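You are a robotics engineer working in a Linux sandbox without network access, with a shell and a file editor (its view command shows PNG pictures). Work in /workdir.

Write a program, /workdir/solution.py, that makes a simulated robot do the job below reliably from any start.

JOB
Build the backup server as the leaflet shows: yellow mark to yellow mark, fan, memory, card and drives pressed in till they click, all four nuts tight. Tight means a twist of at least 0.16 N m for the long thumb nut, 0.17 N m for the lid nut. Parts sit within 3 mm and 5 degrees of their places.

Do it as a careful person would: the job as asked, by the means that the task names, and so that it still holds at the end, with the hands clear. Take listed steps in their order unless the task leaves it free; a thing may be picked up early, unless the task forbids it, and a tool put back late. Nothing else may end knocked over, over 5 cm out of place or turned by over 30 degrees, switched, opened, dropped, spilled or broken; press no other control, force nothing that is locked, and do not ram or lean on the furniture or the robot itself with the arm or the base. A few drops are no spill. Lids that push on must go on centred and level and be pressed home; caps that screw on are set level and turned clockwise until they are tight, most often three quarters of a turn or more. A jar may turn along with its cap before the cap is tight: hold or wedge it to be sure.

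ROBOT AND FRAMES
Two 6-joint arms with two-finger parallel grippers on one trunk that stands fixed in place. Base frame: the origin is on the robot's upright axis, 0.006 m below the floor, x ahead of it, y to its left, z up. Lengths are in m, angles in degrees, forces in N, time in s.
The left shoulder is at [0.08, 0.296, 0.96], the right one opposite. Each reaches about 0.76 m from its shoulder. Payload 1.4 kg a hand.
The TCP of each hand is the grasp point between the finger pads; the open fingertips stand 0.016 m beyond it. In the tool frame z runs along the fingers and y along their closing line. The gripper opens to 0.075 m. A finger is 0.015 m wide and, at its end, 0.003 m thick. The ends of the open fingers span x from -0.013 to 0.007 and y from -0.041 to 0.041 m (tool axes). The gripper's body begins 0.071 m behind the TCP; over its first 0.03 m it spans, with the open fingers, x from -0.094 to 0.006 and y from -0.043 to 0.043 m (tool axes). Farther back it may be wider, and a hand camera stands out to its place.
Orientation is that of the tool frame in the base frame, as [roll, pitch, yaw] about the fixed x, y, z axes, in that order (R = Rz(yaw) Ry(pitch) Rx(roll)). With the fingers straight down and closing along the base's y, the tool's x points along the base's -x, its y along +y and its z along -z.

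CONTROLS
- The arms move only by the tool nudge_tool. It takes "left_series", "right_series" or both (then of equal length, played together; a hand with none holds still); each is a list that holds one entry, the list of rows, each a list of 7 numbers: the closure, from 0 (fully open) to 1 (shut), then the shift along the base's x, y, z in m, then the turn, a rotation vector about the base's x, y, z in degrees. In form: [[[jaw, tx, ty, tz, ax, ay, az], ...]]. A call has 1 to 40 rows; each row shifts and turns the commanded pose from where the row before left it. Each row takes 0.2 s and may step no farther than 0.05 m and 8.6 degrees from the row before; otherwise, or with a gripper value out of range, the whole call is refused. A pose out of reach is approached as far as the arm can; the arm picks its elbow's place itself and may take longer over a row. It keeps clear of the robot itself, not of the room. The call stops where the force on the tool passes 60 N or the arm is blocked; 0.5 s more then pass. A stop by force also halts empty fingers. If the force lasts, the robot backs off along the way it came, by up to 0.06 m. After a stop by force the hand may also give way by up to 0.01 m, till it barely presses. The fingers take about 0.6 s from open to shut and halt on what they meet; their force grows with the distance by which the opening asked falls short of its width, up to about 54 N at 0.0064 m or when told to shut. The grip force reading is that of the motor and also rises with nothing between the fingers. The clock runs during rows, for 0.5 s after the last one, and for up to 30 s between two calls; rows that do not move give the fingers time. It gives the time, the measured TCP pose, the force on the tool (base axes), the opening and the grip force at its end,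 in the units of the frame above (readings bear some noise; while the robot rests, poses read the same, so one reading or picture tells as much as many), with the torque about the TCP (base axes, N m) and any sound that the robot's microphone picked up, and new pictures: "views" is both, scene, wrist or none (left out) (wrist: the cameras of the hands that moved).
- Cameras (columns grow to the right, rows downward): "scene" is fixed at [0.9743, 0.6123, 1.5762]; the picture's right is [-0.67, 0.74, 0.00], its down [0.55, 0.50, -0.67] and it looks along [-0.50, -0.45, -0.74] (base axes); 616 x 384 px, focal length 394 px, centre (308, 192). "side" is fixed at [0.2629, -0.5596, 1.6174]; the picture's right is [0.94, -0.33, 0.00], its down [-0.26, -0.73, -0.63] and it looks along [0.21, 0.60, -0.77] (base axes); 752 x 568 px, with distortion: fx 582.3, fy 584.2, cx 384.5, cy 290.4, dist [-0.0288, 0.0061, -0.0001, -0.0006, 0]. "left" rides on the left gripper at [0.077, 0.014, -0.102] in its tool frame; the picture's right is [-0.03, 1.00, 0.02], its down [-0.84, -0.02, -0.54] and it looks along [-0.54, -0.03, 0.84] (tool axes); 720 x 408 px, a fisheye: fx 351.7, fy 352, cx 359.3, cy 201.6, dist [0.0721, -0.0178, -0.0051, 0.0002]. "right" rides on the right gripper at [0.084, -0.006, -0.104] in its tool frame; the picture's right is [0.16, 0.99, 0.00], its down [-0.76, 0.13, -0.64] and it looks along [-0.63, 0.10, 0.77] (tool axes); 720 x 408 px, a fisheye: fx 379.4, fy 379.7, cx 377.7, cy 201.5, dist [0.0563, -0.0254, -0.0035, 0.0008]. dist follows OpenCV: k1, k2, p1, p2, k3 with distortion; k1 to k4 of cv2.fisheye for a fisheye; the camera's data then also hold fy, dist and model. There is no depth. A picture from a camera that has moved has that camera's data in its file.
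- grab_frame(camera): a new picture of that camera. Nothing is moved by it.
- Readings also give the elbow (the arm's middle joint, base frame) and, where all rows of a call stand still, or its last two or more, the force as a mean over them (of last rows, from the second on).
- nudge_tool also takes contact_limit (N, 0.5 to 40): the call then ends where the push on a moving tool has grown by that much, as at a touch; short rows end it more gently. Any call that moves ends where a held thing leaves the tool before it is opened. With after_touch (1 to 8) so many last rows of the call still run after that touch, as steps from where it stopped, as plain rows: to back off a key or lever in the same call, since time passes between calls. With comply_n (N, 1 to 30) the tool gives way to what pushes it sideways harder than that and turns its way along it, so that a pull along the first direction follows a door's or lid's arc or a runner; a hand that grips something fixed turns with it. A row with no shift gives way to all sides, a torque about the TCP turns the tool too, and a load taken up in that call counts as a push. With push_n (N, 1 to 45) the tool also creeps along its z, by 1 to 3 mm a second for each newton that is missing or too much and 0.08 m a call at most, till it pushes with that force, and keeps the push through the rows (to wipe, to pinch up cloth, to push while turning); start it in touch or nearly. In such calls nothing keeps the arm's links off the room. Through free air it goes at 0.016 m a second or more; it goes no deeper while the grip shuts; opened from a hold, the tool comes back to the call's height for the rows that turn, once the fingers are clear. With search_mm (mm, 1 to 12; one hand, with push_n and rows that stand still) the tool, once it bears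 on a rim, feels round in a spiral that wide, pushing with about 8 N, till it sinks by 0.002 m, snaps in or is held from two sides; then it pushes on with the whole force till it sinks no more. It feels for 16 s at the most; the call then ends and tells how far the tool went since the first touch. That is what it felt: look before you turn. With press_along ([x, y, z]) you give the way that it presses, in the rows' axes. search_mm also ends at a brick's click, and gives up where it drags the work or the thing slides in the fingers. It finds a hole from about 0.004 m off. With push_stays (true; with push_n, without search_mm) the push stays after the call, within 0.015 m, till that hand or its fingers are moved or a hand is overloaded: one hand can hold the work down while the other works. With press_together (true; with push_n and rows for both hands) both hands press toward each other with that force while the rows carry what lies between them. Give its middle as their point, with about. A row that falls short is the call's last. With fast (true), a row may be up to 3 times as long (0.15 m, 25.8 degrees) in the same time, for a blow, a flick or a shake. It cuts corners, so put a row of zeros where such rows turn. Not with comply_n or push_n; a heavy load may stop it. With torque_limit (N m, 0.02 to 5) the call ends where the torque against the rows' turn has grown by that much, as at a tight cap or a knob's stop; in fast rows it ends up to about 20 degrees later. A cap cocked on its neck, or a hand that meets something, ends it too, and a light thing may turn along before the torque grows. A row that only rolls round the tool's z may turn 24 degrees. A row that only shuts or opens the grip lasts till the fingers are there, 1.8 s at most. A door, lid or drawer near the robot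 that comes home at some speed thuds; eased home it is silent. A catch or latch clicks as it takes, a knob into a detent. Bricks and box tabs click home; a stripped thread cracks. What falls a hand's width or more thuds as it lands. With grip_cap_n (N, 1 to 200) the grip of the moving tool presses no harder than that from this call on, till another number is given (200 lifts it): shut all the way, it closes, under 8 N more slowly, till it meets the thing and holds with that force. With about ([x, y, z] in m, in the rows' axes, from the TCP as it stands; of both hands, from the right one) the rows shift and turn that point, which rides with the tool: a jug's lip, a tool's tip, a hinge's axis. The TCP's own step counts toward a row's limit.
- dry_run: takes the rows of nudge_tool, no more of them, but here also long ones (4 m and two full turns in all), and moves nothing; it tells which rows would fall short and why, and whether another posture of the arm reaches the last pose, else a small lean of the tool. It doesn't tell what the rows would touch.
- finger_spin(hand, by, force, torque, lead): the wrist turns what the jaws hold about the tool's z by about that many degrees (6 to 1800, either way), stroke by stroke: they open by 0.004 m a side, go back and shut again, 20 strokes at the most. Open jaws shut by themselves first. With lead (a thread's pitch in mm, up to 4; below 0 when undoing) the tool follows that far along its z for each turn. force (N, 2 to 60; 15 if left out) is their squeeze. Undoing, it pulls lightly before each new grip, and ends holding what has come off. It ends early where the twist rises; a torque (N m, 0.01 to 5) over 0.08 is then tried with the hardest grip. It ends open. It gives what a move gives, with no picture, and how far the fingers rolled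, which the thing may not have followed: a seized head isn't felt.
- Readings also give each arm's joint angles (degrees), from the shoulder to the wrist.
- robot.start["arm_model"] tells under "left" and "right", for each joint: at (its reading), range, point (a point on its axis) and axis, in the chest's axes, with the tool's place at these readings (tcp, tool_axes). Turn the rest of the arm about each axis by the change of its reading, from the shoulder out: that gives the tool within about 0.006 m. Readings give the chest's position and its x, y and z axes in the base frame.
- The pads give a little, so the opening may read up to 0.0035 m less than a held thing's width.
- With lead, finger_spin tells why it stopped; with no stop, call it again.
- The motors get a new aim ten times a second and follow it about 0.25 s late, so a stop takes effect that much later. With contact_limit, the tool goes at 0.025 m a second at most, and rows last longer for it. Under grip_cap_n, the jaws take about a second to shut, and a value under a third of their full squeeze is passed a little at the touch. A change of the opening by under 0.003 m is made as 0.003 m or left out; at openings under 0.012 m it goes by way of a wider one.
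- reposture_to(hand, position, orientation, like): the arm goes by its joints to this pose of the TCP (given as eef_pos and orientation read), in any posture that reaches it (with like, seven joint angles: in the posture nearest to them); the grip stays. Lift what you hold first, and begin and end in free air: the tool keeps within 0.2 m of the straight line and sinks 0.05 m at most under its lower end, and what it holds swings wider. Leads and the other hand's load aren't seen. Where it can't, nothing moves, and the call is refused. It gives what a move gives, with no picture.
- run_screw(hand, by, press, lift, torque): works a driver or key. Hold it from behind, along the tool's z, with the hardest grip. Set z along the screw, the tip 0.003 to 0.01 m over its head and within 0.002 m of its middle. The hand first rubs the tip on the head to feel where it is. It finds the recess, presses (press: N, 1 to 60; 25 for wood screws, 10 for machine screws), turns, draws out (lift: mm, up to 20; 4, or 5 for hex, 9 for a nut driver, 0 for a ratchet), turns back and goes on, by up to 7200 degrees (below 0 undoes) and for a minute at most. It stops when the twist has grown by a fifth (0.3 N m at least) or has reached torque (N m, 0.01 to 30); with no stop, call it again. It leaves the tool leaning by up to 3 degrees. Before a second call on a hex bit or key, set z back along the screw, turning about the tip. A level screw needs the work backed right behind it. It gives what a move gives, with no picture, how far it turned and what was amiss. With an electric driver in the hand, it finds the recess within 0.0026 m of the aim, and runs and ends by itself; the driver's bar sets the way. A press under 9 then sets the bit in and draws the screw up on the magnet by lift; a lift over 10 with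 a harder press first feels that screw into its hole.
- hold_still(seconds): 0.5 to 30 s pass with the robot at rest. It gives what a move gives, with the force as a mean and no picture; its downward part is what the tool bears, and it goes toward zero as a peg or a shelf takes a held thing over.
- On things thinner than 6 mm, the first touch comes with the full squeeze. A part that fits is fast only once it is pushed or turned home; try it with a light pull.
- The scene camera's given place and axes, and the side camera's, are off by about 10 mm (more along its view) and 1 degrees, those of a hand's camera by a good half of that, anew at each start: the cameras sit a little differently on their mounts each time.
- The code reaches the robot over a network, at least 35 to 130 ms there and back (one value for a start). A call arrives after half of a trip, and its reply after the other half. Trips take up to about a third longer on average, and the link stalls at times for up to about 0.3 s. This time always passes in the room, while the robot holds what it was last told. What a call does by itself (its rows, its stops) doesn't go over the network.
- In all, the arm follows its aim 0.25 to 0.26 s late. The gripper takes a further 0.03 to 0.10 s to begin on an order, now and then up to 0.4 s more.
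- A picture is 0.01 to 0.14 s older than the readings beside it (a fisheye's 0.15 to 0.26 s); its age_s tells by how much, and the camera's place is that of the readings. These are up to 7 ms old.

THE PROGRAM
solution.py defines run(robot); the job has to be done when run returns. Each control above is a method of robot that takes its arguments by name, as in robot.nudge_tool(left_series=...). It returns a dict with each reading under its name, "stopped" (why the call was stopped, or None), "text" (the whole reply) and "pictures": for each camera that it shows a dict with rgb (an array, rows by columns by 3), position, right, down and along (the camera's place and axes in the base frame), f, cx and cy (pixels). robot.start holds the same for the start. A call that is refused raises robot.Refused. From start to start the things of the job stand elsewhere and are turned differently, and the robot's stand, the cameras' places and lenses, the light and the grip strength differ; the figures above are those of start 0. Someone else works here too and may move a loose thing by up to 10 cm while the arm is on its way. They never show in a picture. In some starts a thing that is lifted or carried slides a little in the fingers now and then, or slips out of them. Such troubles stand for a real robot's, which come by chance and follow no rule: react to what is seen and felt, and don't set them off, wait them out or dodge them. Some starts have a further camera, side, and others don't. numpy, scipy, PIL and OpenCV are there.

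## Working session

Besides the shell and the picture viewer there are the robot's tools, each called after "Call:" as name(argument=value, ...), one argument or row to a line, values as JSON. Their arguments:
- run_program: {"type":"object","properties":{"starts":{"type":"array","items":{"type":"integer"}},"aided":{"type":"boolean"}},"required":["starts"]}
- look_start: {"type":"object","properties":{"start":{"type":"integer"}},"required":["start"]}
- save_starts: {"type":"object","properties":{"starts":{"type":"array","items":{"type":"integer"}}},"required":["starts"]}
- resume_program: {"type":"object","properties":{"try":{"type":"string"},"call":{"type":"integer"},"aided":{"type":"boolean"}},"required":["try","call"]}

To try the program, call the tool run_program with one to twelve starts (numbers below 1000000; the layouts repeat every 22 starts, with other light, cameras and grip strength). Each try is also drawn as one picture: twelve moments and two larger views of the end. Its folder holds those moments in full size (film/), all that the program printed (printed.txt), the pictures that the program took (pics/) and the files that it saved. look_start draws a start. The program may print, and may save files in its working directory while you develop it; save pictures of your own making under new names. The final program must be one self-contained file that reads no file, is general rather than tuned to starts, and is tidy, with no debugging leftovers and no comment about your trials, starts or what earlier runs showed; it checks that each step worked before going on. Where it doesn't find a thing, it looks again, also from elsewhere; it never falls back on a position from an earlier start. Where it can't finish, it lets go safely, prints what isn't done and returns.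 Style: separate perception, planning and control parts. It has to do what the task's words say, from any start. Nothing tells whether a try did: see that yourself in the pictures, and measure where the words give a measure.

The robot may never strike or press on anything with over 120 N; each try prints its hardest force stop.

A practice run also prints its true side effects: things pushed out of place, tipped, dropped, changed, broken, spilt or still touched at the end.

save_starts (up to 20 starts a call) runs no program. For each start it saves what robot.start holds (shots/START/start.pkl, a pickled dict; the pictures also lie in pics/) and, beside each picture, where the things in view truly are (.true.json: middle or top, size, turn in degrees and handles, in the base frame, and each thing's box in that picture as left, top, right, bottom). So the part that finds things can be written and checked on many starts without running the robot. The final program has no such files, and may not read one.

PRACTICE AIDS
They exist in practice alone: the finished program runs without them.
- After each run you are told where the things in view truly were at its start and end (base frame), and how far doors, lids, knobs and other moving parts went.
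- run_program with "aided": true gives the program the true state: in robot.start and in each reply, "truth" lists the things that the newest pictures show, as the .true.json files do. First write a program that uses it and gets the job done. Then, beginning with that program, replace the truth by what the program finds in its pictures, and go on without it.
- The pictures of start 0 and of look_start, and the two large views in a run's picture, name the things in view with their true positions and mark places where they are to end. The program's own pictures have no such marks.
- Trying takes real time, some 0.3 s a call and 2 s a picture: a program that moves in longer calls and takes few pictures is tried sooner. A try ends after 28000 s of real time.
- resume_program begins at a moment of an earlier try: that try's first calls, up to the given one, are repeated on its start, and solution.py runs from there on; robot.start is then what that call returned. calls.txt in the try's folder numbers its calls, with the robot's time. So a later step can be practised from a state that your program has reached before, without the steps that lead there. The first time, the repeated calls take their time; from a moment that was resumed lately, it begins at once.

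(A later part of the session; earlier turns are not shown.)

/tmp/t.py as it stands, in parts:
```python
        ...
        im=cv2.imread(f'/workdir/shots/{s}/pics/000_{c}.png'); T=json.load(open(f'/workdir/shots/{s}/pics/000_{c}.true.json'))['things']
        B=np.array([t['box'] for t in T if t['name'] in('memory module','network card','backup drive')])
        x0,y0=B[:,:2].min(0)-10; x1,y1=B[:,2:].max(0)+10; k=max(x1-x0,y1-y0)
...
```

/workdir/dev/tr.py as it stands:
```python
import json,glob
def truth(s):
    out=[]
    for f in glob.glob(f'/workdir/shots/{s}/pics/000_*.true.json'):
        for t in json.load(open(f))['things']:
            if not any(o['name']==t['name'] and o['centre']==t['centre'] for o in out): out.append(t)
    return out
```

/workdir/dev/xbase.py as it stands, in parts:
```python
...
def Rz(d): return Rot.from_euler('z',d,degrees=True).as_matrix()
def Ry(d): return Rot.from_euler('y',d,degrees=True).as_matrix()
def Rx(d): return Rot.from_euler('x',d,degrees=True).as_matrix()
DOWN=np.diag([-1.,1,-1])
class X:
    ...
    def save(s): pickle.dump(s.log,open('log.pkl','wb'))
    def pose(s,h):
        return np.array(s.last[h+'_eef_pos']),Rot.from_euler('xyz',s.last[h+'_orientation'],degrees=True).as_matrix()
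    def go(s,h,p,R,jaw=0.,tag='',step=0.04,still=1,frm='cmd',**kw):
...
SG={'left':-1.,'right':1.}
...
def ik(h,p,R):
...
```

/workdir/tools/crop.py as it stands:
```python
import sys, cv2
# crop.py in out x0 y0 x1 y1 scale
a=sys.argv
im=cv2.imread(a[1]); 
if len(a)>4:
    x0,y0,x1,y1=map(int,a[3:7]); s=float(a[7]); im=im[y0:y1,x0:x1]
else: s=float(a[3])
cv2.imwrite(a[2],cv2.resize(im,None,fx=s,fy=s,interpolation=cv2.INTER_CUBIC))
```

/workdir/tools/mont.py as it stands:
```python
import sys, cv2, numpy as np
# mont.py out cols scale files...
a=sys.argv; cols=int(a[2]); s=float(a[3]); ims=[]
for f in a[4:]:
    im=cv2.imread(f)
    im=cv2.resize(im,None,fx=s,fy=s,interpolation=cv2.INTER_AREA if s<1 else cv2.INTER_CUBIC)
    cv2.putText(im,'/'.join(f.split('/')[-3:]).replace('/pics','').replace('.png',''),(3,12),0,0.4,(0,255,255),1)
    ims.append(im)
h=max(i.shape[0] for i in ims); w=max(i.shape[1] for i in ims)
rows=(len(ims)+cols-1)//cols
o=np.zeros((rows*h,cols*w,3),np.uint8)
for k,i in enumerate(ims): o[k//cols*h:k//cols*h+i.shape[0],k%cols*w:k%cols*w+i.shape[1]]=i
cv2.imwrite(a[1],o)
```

View /workdir/v/a.png

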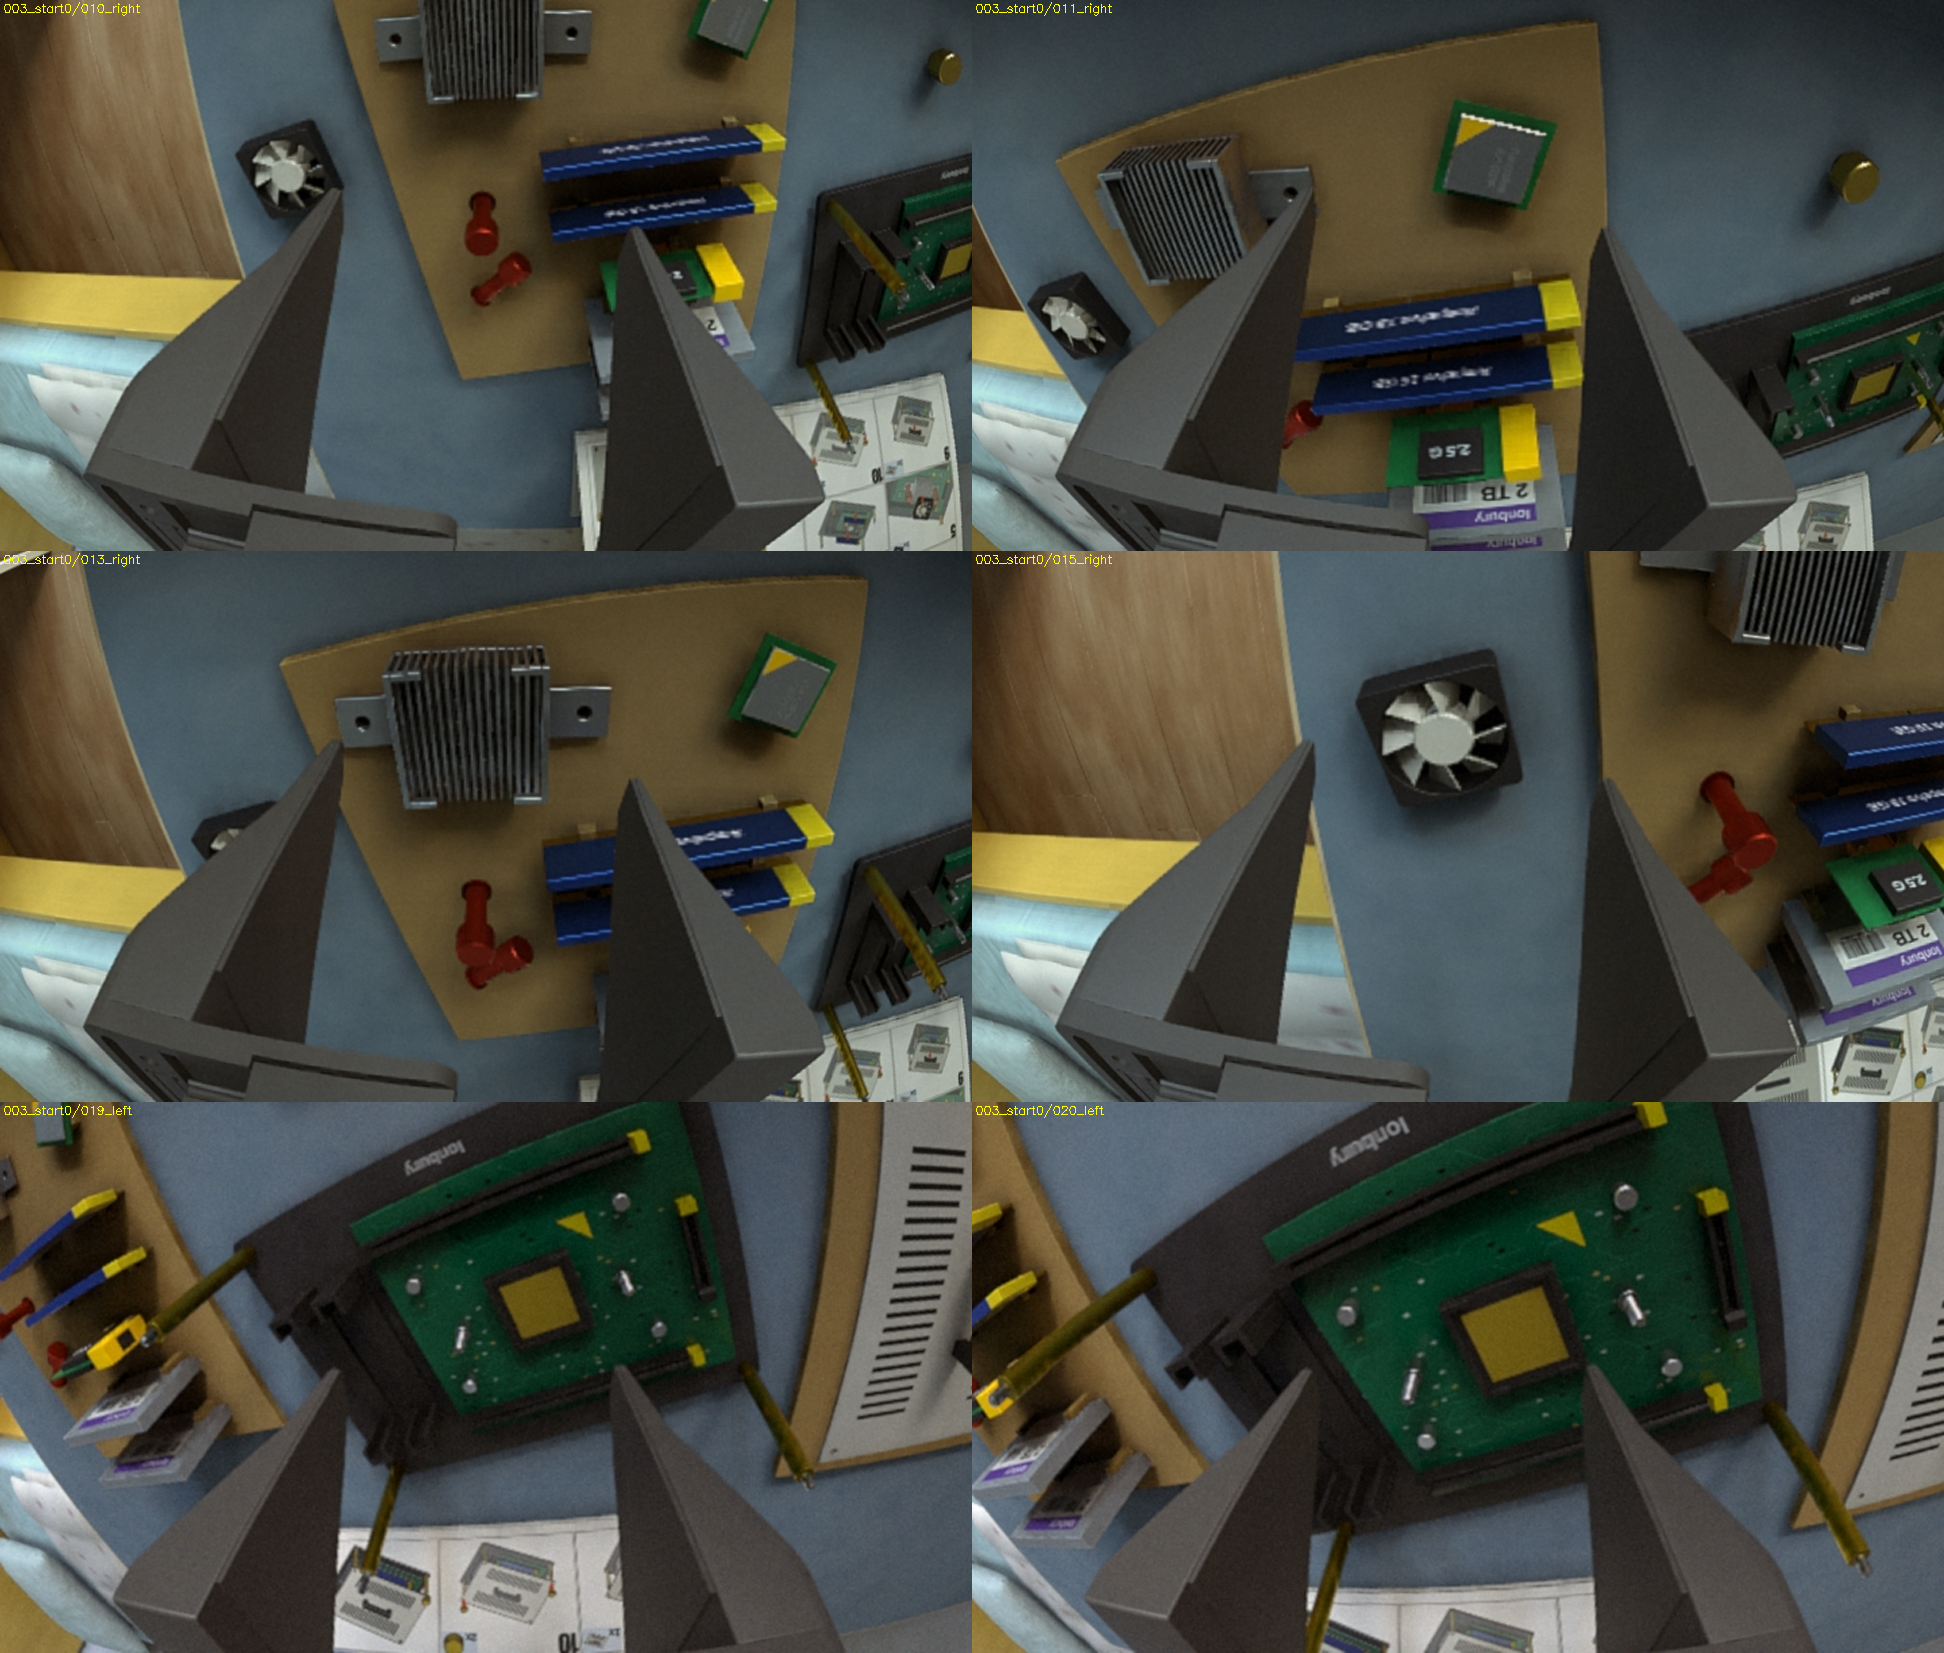

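```bash
cd /workdir; rm v/a.png; sed -i "s/if t\['name'\] in('memory module','network card','backup drive')\]/if 'box' in t and t['name'] in('memory module','network card','backup drive')]/" /tmp/t.py; python3 /tmp/t.py >/dev/null
```

```text
(no output)
```

View /workdir/v/a.png

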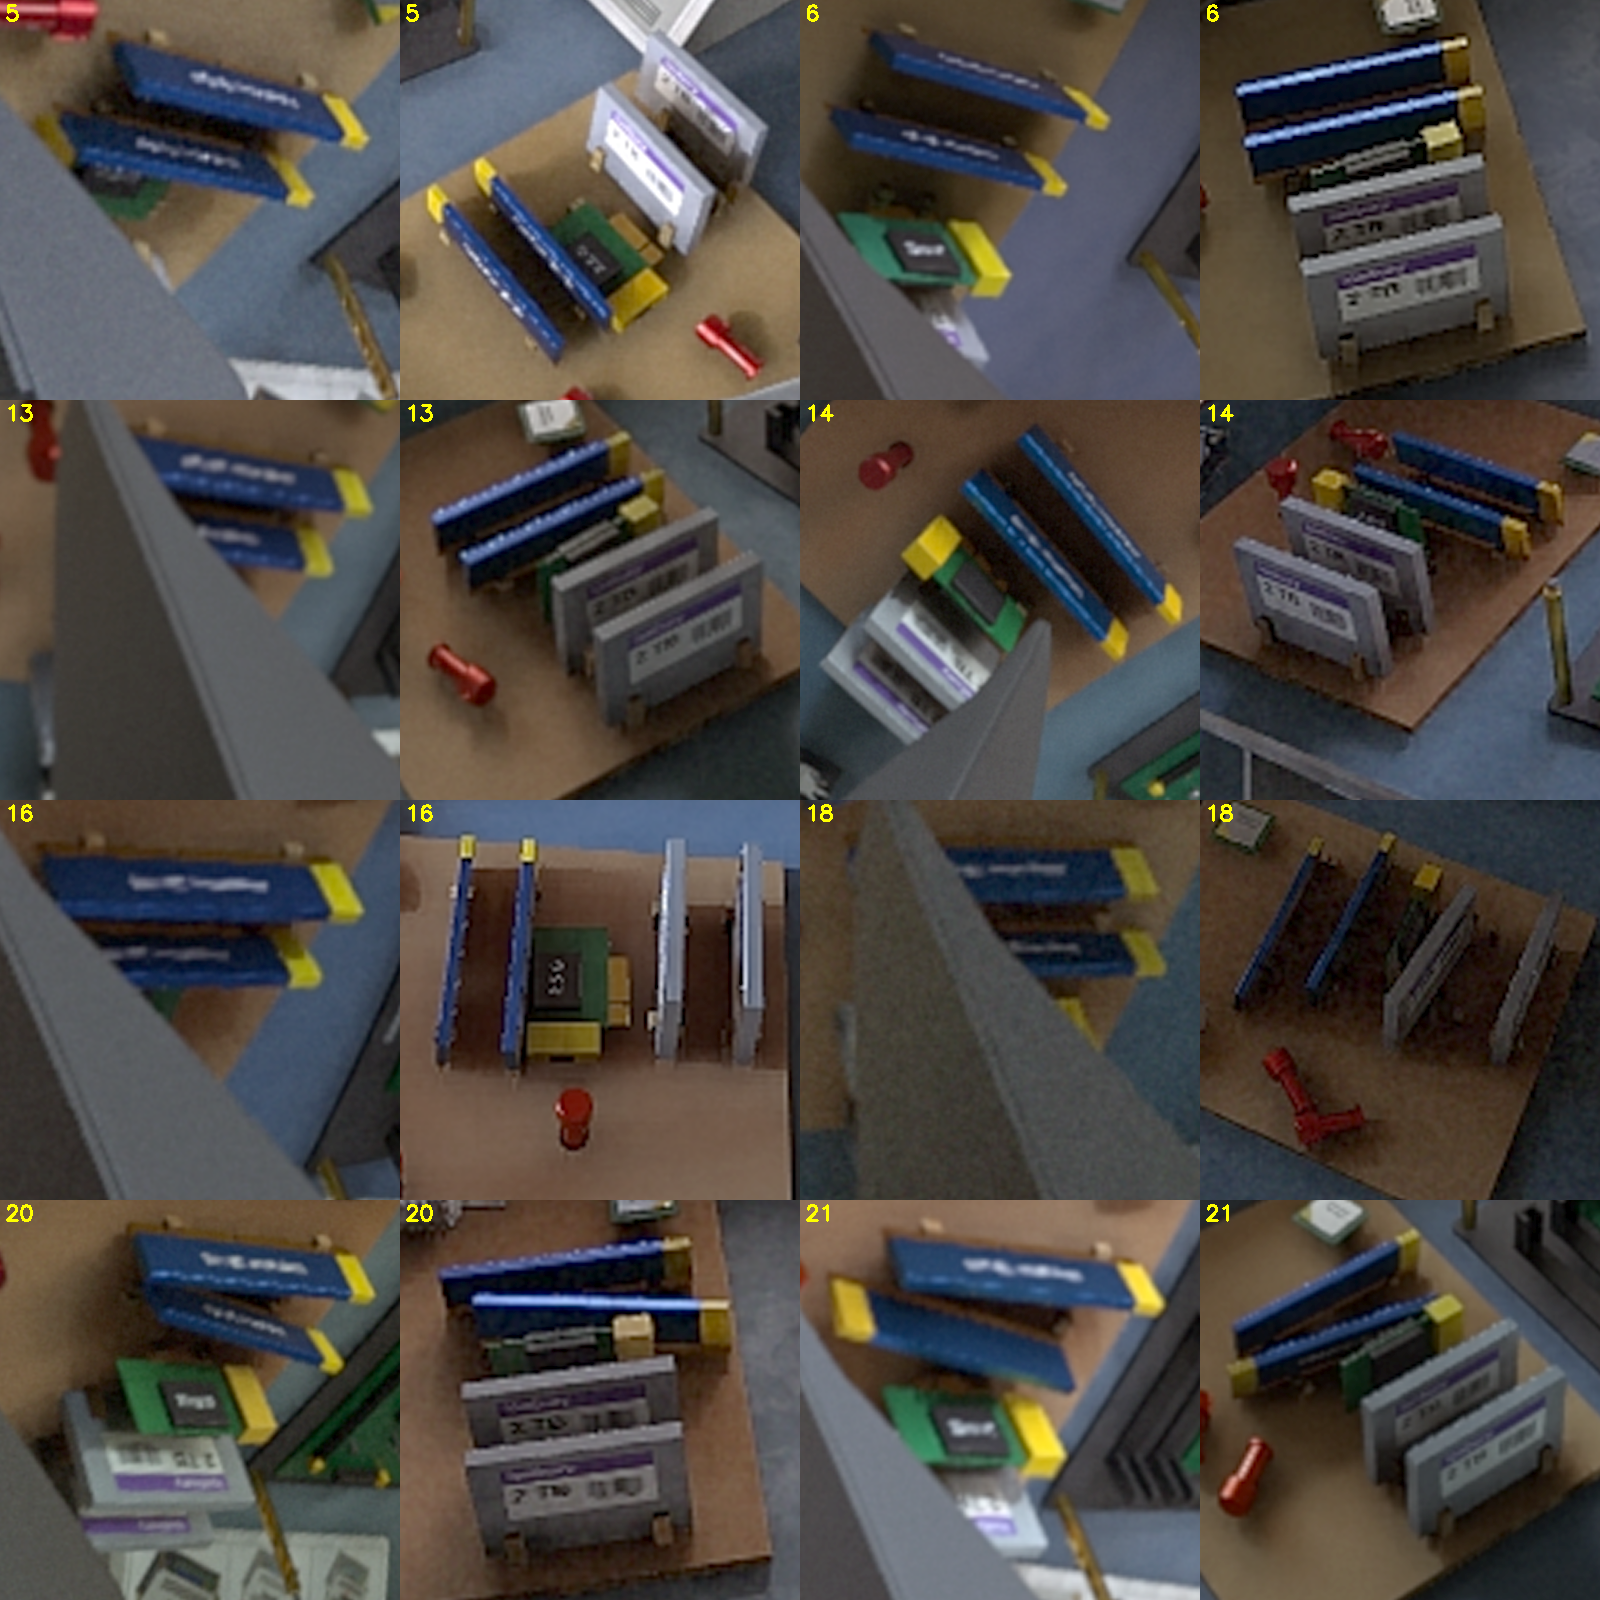

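```bash
cd /workdir
cat >> dev/xbase.py <<'E'
def camtool(x,h):
    p=x.r.start['pictures'][h]; Rt=Rot.from_euler('xyz',x.r.start[h+'_orientation'],degrees=True).as_matrix()
    return Rt.T@(p['position']-x.r.start[h+'_eef_pos']),Rt.T@np.array([p['right'],p['down'],p['along']]).T
def viewpose(x,h,target,dist,roll,tilt,side=0,up=12):
    cp,cR=camtool(x,h); az=np.degrees(np.arctan2(target[1]+0.3*SG[h],target[0]-0.06))
    R=Rz(az)@Ry(-tilt)@Rx(side)@Rz(roll)@DOWN
    d=cR@np.array([0,-np.sin(np.radians(up)),np.cos(np.radians(up))])
    return np.array(target)-R@(cp+dist*d),R
def lowest(p,R):
    P=np.array([[0,.041,.016],[0,-.041,.016],[-.094,.043,-.071],[-.094,-.043,-.071],[.105,.02,-.085],[.105,-.02,-.085]])
    return (p+P@R.T)[:,2].min()
def thing(x,n,k=0): return [t for t in x.r.start['truth'] if t['name']==n][k]
def orbit(x,h,target,zmin,views,tag,jaw=0.):
    for v in views:
        for dist in np.arange(0.12,0.4,0.01):
            p,R=viewpose(x,h,target,dist,*v)
            if lowest(p,R)>zmin: break
        if ik(h,p,R) is None: print('skip',tag,v); continue
        x.go(h,p,R,jaw=jaw,tag=tag,views='wrist',frm='m',still=2)
E
cat dev/xbase.py > solution.py; cat >> solution.py <<'E'
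def run(robot):
    x=X(robot)
    try:
        f=thing(x,'server frame'); z0=f['foot_top_z'][0]; c=np.array(f['centre'][:2]+[z0+0.01]); F=Rz(f['yaw'])
        x.go('right',[0.25,-0.5,0.95],Rz(-30)@DOWN,frm='m')
        orbit(x,'left',c,z0+0.125,[(0,30),(0,10),(0,15,30),(50,20,20),(90,10,0),(110,20,-20),(0,15,-30),(-50,20,-20),(-90,10,0),(-110,20,20)],'frame')
        for e in(0.085,-0.085):
            orbit(x,'left',c+F@[e,0,0],z0+0.12,[(-90,10,0),(0,10),(0,30,20),(90,10,0)],'frame')
        x.go('left',c+[-.02,0,0.135],Ry(-5)@DOWN,frm='m')
        for roll in(0,-70,70,0):
            x.go('left',c+[0,0,0.075],Rz(roll-15)@DOWN,frm='m',tag='framec',views='wrist',still=2)
        x.go('left',c+F@[0.085,0,0.08],Rz(-15)@DOWN,frm='m',tag='framec',views='wrist',still=2)
        x.go('left',c+F@[0.085,0,0.08],Rz(60)@DOWN,frm='m',tag='framec',views='wrist',still=2)
        x.go('left',c+F@[0.085,0,0.17],Ry(-10)@DOWN,frm='m')
        l=thing(x,'server lid')
        orbit(x,'left',l['centre'],z0+0.125,[(0,30),(0,15,30),(90,15,0),(0,15,-30),(-90,15,0)],'lid')
        orbit(x,'left',l['centre'],z0+0.06,[(0,10),(30,30),(-60,10)],'lid')
        x.go('left',[0.35,0.4,0.92],DOWN,frm='m')
        orbit(x,'left',thing(x,'lid nut',0)['centre'],z0+0.045,[(-100,0),(-50,10),(0,20),(50,10),(100,0)],'lidnut')
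        x.go('left',[0.35,0.4,0.92],DOWN,frm='m')
        for dy in(0.13,0,-0.13):
            for dz in (0,0.07):
                x.go('left',[0.6+dz*.6,0.18+dy,0.94+dz],Ry(-35)@DOWN,frm='m',tag='leaf',views='wrist',still=2)
        x.go('left',[0.35,0.4,0.95],DOWN,frm='m')
        for j in(0.3,0.6,1,0):
            for h in SG: x.go(h,*x.pose(h),jaw=j,frm='m',tag='jaw',views='wrist',still=2)
        b=thing(x,'server parts board')
        orbit(x,'right',thing(x,'network card')['centre'],z0+0.12,[(0,30),(0,10),(0,15,30),(60,20,20),(90,10,0),(110,25,-20),(0,15,-30),(-90,10,0),(-110,25,20)],'rack')
        x.go('right',[0.3,-0.2,0.9],DOWN,frm='m')
        for n in('processor','heat sink','processor fan'):
            orbit(x,'right',thing(x,n)['centre'],z0+0.065,[(0,25),(60,10,15),(100,0),(0,-15),(-60,10,-15),(-100,0)],n)
    finally: x.save()
E
(for i in $(seq 1 12); do sleep 10; top -bn1 | head -12 | tail -6; done > /tmp/top.txt 2>&1 &)
```

```text
(no output)
```

Call:
run_program(
  starts=[12,34,56],
  aided=true,
)

```text
start 12: the program ran to its end; ended at 210 s after 85 calls; force stops 0; side effects: none; picture: runs/004_start12/film.png
truly, at the start (base frame, m): server frame middle [0.427, 0.16, 0.792], turned 169.0 degrees; processor middle [0.317, -0.071, 0.755], turned 160.0 degrees; heat sink middle [0.302, -0.233, 0.757], turned 69.0 degrees; server lid middle [0.482, 0.429, 0.76], turned 164.0 degrees; long thumb nut middle [0.404, -0.216, 0.766], turned -107.0 degrees; long thumb nut middle [0.479, -0.204, 0.766], turned -121.0 degrees; processor fan middle [0.406, -0.255, 0.752], turned 156.0 degrees; memory module middle [0.389, -0.108, 0.761], turned -80.0 degrees; memory module middle [0.429, -0.102, 0.761], turned -80.0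 degrees; network card middle [0.469, -0.094, 0.772], turned -170.0 degrees; backup drive middle [0.511, -0.088, 0.78], turned 10.0 degrees; backup drive middle [0.553, -0.08, 0.78], turned 10.0 degrees; lid nut middle [0.305, 0.558, 0.747], turned 71.0 degrees; lid nut middle [0.264, 0.159, 0.745], turned 80.0 degrees; lid board middle [0.459, 0.436, 0.741], turned -106.0 degrees; server parts board middle [0.436, -0.136, 0.75], turned -80.0 degrees
truly, at the end (base frame, m): server frame middle [0.427, 0.16, 0.792], turned 169.0 degrees; processor middle [0.317, -0.071, 0.755], turned 160.0 degrees; heat sink middle [0.302, -0.233, 0.757], turned 69.0 degrees; server lid middle [0.482, 0.429, 0.76], turned 164.0 degrees; long thumb nut middle [0.404, -0.216, 0.766], turned -107.0 degrees; long thumb nut middle [0.479, -0.204, 0.766], turned -121.0 degrees; processor fan middle [0.406, -0.255, 0.752], turned 156.0 degrees; memory module middle [0.389, -0.108, 0.761], turned -80.0 degrees; memory module middle [0.429, -0.102, 0.761], turned -80.0 degrees; network card middle [0.469, -0.094, 0.772], turned -170.0 degrees; backup drive middle [0.511, -0.088, 0.78], turned 10.0 degrees; backup drive middle [0.553, -0.08, 0.78], turned 10.0 degrees; lid nut middle [0.305, 0.558, 0.747], turned 71.0 degrees; lid nut middle [0.264, 0.159, 0.745], turned 80.0 degrees; server parts board middle [0.436, -0.136, 0.75], turned -80.0 degrees; lid board middle [0.459, 0.436, 0.741], turned -106.0 degrees
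.4 -0.1] F [-2.2, -4.4, 1.3] q [51.9, 27.5, 0.0, 108.6, 44.1, 89.6, -89.8] w 0.0749 None real 2.1
71 processor right t 171.6 err mm [-0.5  0.8  1.6] deg [0.3 0.3 0.8] F [-3.5, -2.4, -0.1] q [39.9, 55.8, 0.0, 62.7, 76.5, 90.3, -2.7] w 0.0749 None real 3.0
72 processor right t 174.4 err mm [ 1.3 -0.5 -2.6] deg [0.4 0.7 0.1] F [2.4, 2.4, -0.7] q [41.2, 18.7, 0.0, 120.6, 30.9, 104.2, 59.6] w 0.0749 None real 2.6
73 processor right t 176.7 err mm [-0.6 -0.3  1.2] deg [-0.3 -0.4  0.2] F [-1.5, -1.1, 0.4] q [31.6, 21.4, 0.0, 117.4, 41.0, 90.5, 89.7] w 0.0749 None real 2.1
74 heat sink right t 179.7 err mm [1.1 0.6 0.3] deg [-0.2  0.3 -0.8] F [1.7, 1.4, -0.6] q [12.1, -3.7, 0.0, 150.0, 9.0, 89.0, -2.4] w 0.0749 None real 2.6
75 heat sink right t 182.3 err mm [-0.7 -1.5  1.1] deg [ 0.3 -0.3 -0.1] F [-2.2, -0.6, 0.1] q [11.7, 4.3, 0.0, 136.9, 29.4, 74.1, -63.8] w 0.0749 None real 2.4
76 heat sink right t 184.5 err mm [-0.5  0.9  0.3] deg [-0.1  0.4 -0.4] F [-1.5, -1.2, 0.4] q [29.6, 10.5, 0.0, 132.0, 37.9, 89.8, -85.6] w 0.0749 None real 2.1
77 heat sink right t 188.2 err mm [ 1.6  1.3 -0.6] deg [ 0.3 -0.2  1.3] F [-2.6, 0.3, 0.6] q [13.4, 35.6, 0.0, 99.2, 60.0, 90.7, -3.3] w 0.0749 None real 2.7
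78 heat sink right t 191.0 err mm [-1.8 -0.8  0.5] deg [ 0.9  0.7 -0.4] F [3.8, -0.3, -1.0] q [14.8, -0.8, 0.0, 142.7, 28.6, 103.9, 59.9] w 0.0749 None real 2.2
79 heat sink right t 193.4 err mm [-0.   0.  -0.7] deg [-1.  -0.5  0.3] F [-1.7, 1.0, -0.3] q [1.6, 3.9, 0.0, 139.8, 35.8, 91.0, 85.8] w 0.0749 None real 2.0
80 processor fan right t 196.9 err mm [-1.9 -0.2  2.1] deg [ 0.1  0.7 -1. ] F [-2.3, 0.3, 0.0] q [4.7, 13.7, 0.0, 129.2, 12.8, 89.2, -1.5] w 0.0749 None real 2.6
81 processor fan right t 199.5 err mm [ 2.5 -1.9 -0.3] deg [ 0.2 -0.6 -0.1] F [-2.4, 0.1, -0.3] q [4.6, 24.2, 0.0, 112.7, 33.2, 74.5, -62.7] w 0.0749 None real 2.0
82 processor fan right t 201.7 err mm [ 1.   1.8 -0.3] deg [0.1 0.3 0.1] F [-1.1, -0.2, 0.5] q [17.2, 28.2, 0.0, 105.9, 46.2, 89.8, -90.3] w 0.0749 None real 1.9
83 processor fan right t 205.4 err mm [ 0.8 -1.2  0.4] deg [ 0.3 -0.2  0.5] F [-4.3, -0.2, -0.5] q [5.3, 57.3, 0.0, 60.7, 76.8, 90.4, -2.6] w 0.0749 None real 2.9
84 processor fan right t 208.2 err mm [-1.8 -0.1 -1.6] deg [ 0.7  0.9 -0.3] F [3.0, 0.3, -0.5] q [7.1, 19.7, 0.0, 119.7, 31.4, 104.2, 60.1] w 0.0749 None real 2.4
85 processor fan right t 210.4 err mm [0.7 0.5 2.5] deg [-0.7 -0.6  0.3] F [-0.2, 0.6, -0.2] q [-1.7, 21.0, 0.0, 115.9, 42.5, 90.7, 90.5] w 0.0749 None real 2.1

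start 34: the program ran to its end; ended at 206 s after 85 calls; force stops 0; side effects: none; picture: runs/004_start34/film.png
truly, at the start (base frame, m): server frame middle [0.427, 0.16, 0.792], turned 169.0 degrees; processor middle [0.317, -0.071, 0.755], turned 160.0 degrees; heat sink middle [0.302, -0.233, 0.757], turned 69.0 degrees; server lid middle [0.482, 0.429, 0.76], turned 164.0 degrees; long thumb nut middle [0.404, -0.216, 0.766], turned -107.0 degrees; long thumb nut middle [0.479, -0.204, 0.766], turned -121.0 degrees; processor fan middle [0.406, -0.255, 0.752], turned 156.0 degrees; memory module middle [0.389, -0.108, 0.761], turned -80.0 degrees; memory module middle [0.429, -0.102, 0.761], turned -80.0 degrees; network card middle [0.469, -0.094, 0.772], turned -170.0 degrees; backup drive middle [0.511, -0.088, 0.78], turned 10.0 degrees; backup drive middle [0.553, -0.08, 0.78], turned 10.0 degrees; lid nut middle [0.303, 0.557, 0.747], turned 71.0 degrees; lid nut middle [0.264, 0.159, 0.745], turned 80.0 degrees; server parts board middle [0.436, -0.136, 0.75], turned -80.0 degrees; lid board middle [0.459, 0.436, 0.741], turned -106.0 degrees
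truly, at the end (base frame, m): server frame middle [0.427, 0.16, 0.792], turned 169.0 degrees; processor middle [0.317, -0.071, 0.755], turned 160.0 degrees; heat sink middle [0.302, -0.233, 0.757], turned 69.0 degrees; server lid middle [0.482, 0.429, 0.76], turned 164.0 degrees; long thumb nut middle [0.404, -0.216, 0.766], turned -107.0 degrees; long thumb nut middle [0.479, -0.204, 0.766], turned -121.0 degrees; processor fan middle [0.406, -0.255, 0.752], turned 156.0 degrees; memory module middle [0.389, -0.108, 0.761], turned -80.0 degrees; memory module middle [0.429, -0.102, 0.761], turned -80.0 degrees; network card middle [0.469, -0.094, 0.772], turned -170.0 degrees; backup drive middle [0.511, -0.088, 0.78], turned 10.0 degrees; backup drive middle [0.553, -0.08, 0.78], turned 10.0 degrees; lid nut middle [0.303, 0.557, 0.747], turned 71.0 degrees; lid nut middle [0.264, 0.159, 0.745], turned 80.0 degrees; server parts board middle [0.436, -0.136, 0.75], turned -80.0 degrees; lid board middle [0.459, 0.436, 0.741], turned -106.0 degrees
g [-0.1  0.1 -0.5] F [-0.5, -0.9, 0.6] q [48.2, 24.1, 0.0, 112.4, 43.6, 90.0, -92.9] w 0.0749 None real 2.2
71 processor right t 168.4 err mm [0.2 0.9 0.5] deg [ 0.3 -0.   0.8] F [-2.6, -2.4, -1.0] q [42.1, 50.9, 0.0, 71.8, 72.1, 90.0, -0.5] w 0.0749 None real 2.9
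72 processor right t 171.3 err mm [-1.1 -1.  -2.8] deg [ 0.2  0.9 -0.1] F [1.2, 1.7, -0.5] q [46.2, 19.8, 0.0, 119.5, 32.5, 104.9, 64.8] w 0.0749 None real 2.5
73 processor right t 173.4 err mm [0.4 0.6 1.8] deg [-0.2 -0.7 -0. ] F [-2.8, -1.6, 0.9] q [35.3, 23.8, 0.0, 112.3, 43.5, 90.7, 93.5] w 0.0749 None real 2.2
74 heat sink right t 176.4 err mm [ 1.3 -0.3 -0. ] deg [-0.2  0.6 -0.5] F [2.0, 1.6, 1.0] q [15.9, -11.2, 0.0, 155.4, 11.4, 90.4, 0.8] w 0.0749 None real 2.6
75 heat sink right t 179.0 err mm [-1.  -1.4 -0.5] deg [0.4 0.2 0.2] F [-2.4, 0.9, 0.2] q [8.2, 0.5, 0.0, 142.0, 29.6, 73.4, -67.6] w 0.0749 None real 2.3
76 heat sink right t 181.1 err mm [-0.4  1.6 -0. ] deg [ 0.6 -0.3 -0.7] F [-1.8, -1.6, 0.3] q [25.9, 7.0, 0.0, 137.3, 35.2, 89.6, -88.9] w 0.0749 None real 1.9
77 heat sink right t 184.7 err mm [ 1.9 -0.1  0.1] deg [0.4 0.1 1.1] F [-1.2, 0.7, -0.6] q [15.7, 32.3, 0.0, 104.6, 58.2, 89.9, -1.0] w 0.0749 None real 2.7
78 heat sink right t 187.5 err mm [-1.6 -0.1 -0.2] deg [ 0.5  0.5 -0.1] F [2.2, 1.1, -0.1] q [21.9, 1.0, 0.0, 141.3, 29.8, 105.4, 66.9] w 0.0749 None real 2.3
79 heat sink right t 189.7 err mm [0.7 0.5 1. ] deg [-0.9 -0.5  0. ] F [-1.9, 0.0, 0.0] q [5.8, 7.6, 0.0, 136.2, 35.7, 90.9, 90.3] w 0.0749 None real 1.8
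80 processor fan right t 193.0 err mm [-0.  -0.9 -1.3] deg [-0.3  0.7 -0.5] F [1.9, 0.8, -0.6] q [7.6, 8.6, 0.0, 136.2, 10.9, 90.5, 0.5] w 0.0749 None real 2.4
81 processor fan right t 195.6 err mm [0.1 0.5 1.6] deg [ 0.4 -0.1  0.2] F [0.8, -0.1, 0.4] q [1.5, 18.6, 0.0, 118.7, 34.2, 73.6, -66.2] w 0.0749 None real 2.1
82 processor fan right t 197.8 err mm [-1.2  0.4 -0.5] deg [ 0.1  0.1 -0.5] F [-2.6, -0.2, -0.1] q [14.1, 25.0, 0.0, 112.0, 43.1, 89.9, -92.7] w 0.0749 None real 1.9
83 processor fan right t 201.4 err mm [ 1.3 -0.5  0.9] deg [ 0.2 -0.3  1. ] F [-3.5, -0.6, 0.7] q [7.7, 52.3, 0.0, 69.8, 72.6, 90.0, -0.8] w 0.0749 None real 2.7
84 processor fan right t 204.2 err mm [-1.6  0.2 -2.4] deg [ 0.9  0.6 -0.4] F [3.0, 1.4, -0.1] q [12.9, 19.4, 0.0, 118.7, 34.0, 104.9, 66.1] w 0.0749 None real 2.3
85 processor fan right t 206.4 err mm [ 1.2 -0.2  1.3] deg [-0.9 -0.8 -0. ] F [-1.3, 0.5, -0.3] q [1.1, 25.0, 0.0, 111.4, 42.9, 90.9, 93.7] w 0.0749 None real 2.0

start 56: the program ran to its end; ended at 206 s after 85 calls; force stops 0; side effects: none; picture: runs/004_start56/film.png
truly, at the start (base frame, m): server frame middle [0.427, 0.16, 0.792], turned 169.0 degrees; processor middle [0.317, -0.071, 0.755], turned 160.0 degrees; heat sink middle [0.302, -0.233, 0.757], turned 69.0 degrees; server lid middle [0.482, 0.429, 0.76], turned 164.0 degrees; long thumb nut middle [0.404, -0.216, 0.766], turned -107.0 degrees; long thumb nut middle [0.479, -0.204, 0.766], turned -121.0 degrees; processor fan middle [0.406, -0.255, 0.752], turned 156.0 degrees; memory module middle [0.389, -0.108, 0.761], turned -80.0 degrees; memory module middle [0.429, -0.102, 0.761], turned -80.0 degrees; network card middle [0.469, -0.094, 0.772], turned -170.0 degrees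; backup drive middle [0.511, -0.088, 0.78], turned 10.0 degrees; backup drive middle [0.553, -0.08, 0.78], turned 10.0 degrees; lid nut middle [0.307, 0.558, 0.747], turned 74.0 degrees; lid nut middle [0.264, 0.159, 0.745], turned 80.0 degrees; lid board middle [0.459, 0.436, 0.741], turned -106.0 degrees; server parts board middle [0.436, -0.136, 0.75], turned -80.0 degrees
truly, at the end (base frame, m): server frame middle [0.427, 0.16, 0.792], turned 169.0 degrees; processor middle [0.317, -0.071, 0.755], turned 160.0 degrees; heat sink middle [0.302, -0.233, 0.757], turned 69.0 degrees; server lid middle [0.482, 0.429, 0.76], turned 164.0 degrees; long thumb nut middle [0.404, -0.216, 0.766], turned -107.0 degrees; long thumb nut middle [0.479, -0.204, 0.766], turned -121.0 degrees; processor fan middle [0.406, -0.255, 0.752], turned 156.0 degrees; memory module middle [0.389, -0.108, 0.761], turned -80.0 degrees; memory module middle [0.429, -0.102, 0.761], turned -80.0 degrees; network card middle [0.469, -0.094, 0.772], turned -170.0 degrees; backup drive middle [0.511, -0.088, 0.78], turned 10.0 degrees; backup drive middle [0.553, -0.08, 0.78], turned 10.0 degrees; lid nut middle [0.307, 0.558, 0.747], turned 74.0 degrees; lid nut middle [0.264, 0.159, 0.745], turned 80.0 degrees; server parts board middle [0.436, -0.136, 0.75], turned -80.0 degrees; lid board middle [0.459, 0.436, 0.741], turned -106.0 degrees
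 -0.2] F [0.2, -0.2, -0.2] q [51.1, 25.9, 0.0, 109.7, 44.4, 89.8, -90.4] w 0.0747 None real 2.2
71 processor right t 168.2 err mm [-0.1  1.2  1.2] deg [0.3 0.1 0.7] F [-2.6, -2.6, 0.3] q [40.6, 55.1, 0.0, 64.9, 74.9, 90.2, -1.9] w 0.0747 None real 2.8
72 processor right t 171.0 err mm [-0.2 -1.7 -2.9] deg [ 0.1  0.8 -0.1] F [2.6, 1.9, 0.7] q [42.7, 18.3, 0.0, 120.4, 32.1, 104.6, 61.3] w 0.0747 None real 2.3
73 processor right t 173.2 err mm [-0.5  0.7  1. ] deg [-0.6 -0.8  0.3] F [-2.2, -1.6, 0.0] q [32.9, 21.5, 0.0, 115.9, 42.2, 90.9, 90.9] w 0.0747 None real 2.0
74 heat sink right t 176.2 err mm [1.8 0.9 0.4] deg [-0.2  0.4 -0.7] F [1.8, 0.8, 1.8] q [13.1, -5.6, 0.0, 151.1, 9.8, 89.4, -1.6] w 0.0747 None real 2.7
75 heat sink right t 178.8 err mm [-0.6 -2.   0.3] deg [-0.1 -0.1 -0.2] F [-2.0, -2.0, 0.2] q [12.2, 4.6, 0.0, 138.4, 27.9, 74.6, -63.2] w 0.0747 None real 2.4
76 heat sink right t 181.0 err mm [-0.2  0.5 -0.7] deg [ 0.1  0.6 -0.3] F [-1.3, -1.3, -0.4] q [28.2, 9.1, 0.0, 132.7, 38.7, 89.6, -87.0] w 0.0747 None real 2.1
77 heat sink right t 184.5 err mm [0.4 0.8 0.6] deg [ 0.2 -0.1  1.1] F [-3.1, -0.5, 0.2] q [14.1, 35.1, 0.0, 100.8, 58.9, 90.4, -2.4] w 0.0747 None real 2.5
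78 heat sink right t 187.3 err mm [ 0.7 -0.  -1.1] deg [ 0.4  0.5 -0.5] F [2.4, -0.1, -0.2] q [15.9, 1.7, 0.0, 142.0, 26.9, 104.7, 61.0] w 0.0747 None real 2.3
79 heat sink right t 189.5 err mm [-0.5 -0.1  0.1] deg [-0.7 -0.5  0.5] F [-1.2, 0.6, 0.7] q [2.8, 3.8, 0.0, 138.4, 37.4, 90.7, 86.8] w 0.0747 None real 1.9
80 processor fan right t 192.9 err mm [-2.2  0.3  0.1] deg [ 0.2  0.3 -1. ] F [-1.4, 0.6, -0.1] q [5.4, 12.1, 0.0, 131.5, 11.8, 89.3, -0.8] w 0.0747 None real 2.5
81 processor fan right t 195.5 err mm [ 1.2 -0.7  0.8] deg [-0.2 -0.2 -0. ] F [-2.0, 0.1, -0.1] q [4.3, 22.6, 0.0, 114.1, 33.9, 74.7, -63.2] w 0.0747 None real 1.9
82 processor fan right t 197.7 err mm [-0.5 -0.7 -0. ] deg [ 0.2  0.4 -0.4] F [-1.4, -1.4, -0.3] q [16.5, 27.3, 0.0, 108.4, 44.6, 89.7, -90.5] w 0.0747 None real 2.0
83 processor fan right t 201.2 err mm [1.  1.2 0. ] deg [ 0.1 -0.1  1.2] F [-5.1, -0.1, 0.3] q [6.3, 55.8, 0.0, 62.3, 76.8, 90.5, -2.2] w 0.0747 None real 2.6
84 processor fan right t 204.0 err mm [-1.9 -0.2 -2.4] deg [ 0.5  0.1 -0.3] F [-1.0, -1.5, 0.3] q [8.6, 19.0, 0.0, 120.1, 31.3, 104.7, 61.7] w 0.0747 None real 2.1
85 processor fan right t 206.2 err mm [ 0.5 -0.   1.3] deg [-0.6 -0.3  0.1] F [-1.0, 0.4, -0.2] q [-1.6, 22.9, 0.0, 114.7, 42.1, 90.6, 90.8] w 0.0747 None real 1.9
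```

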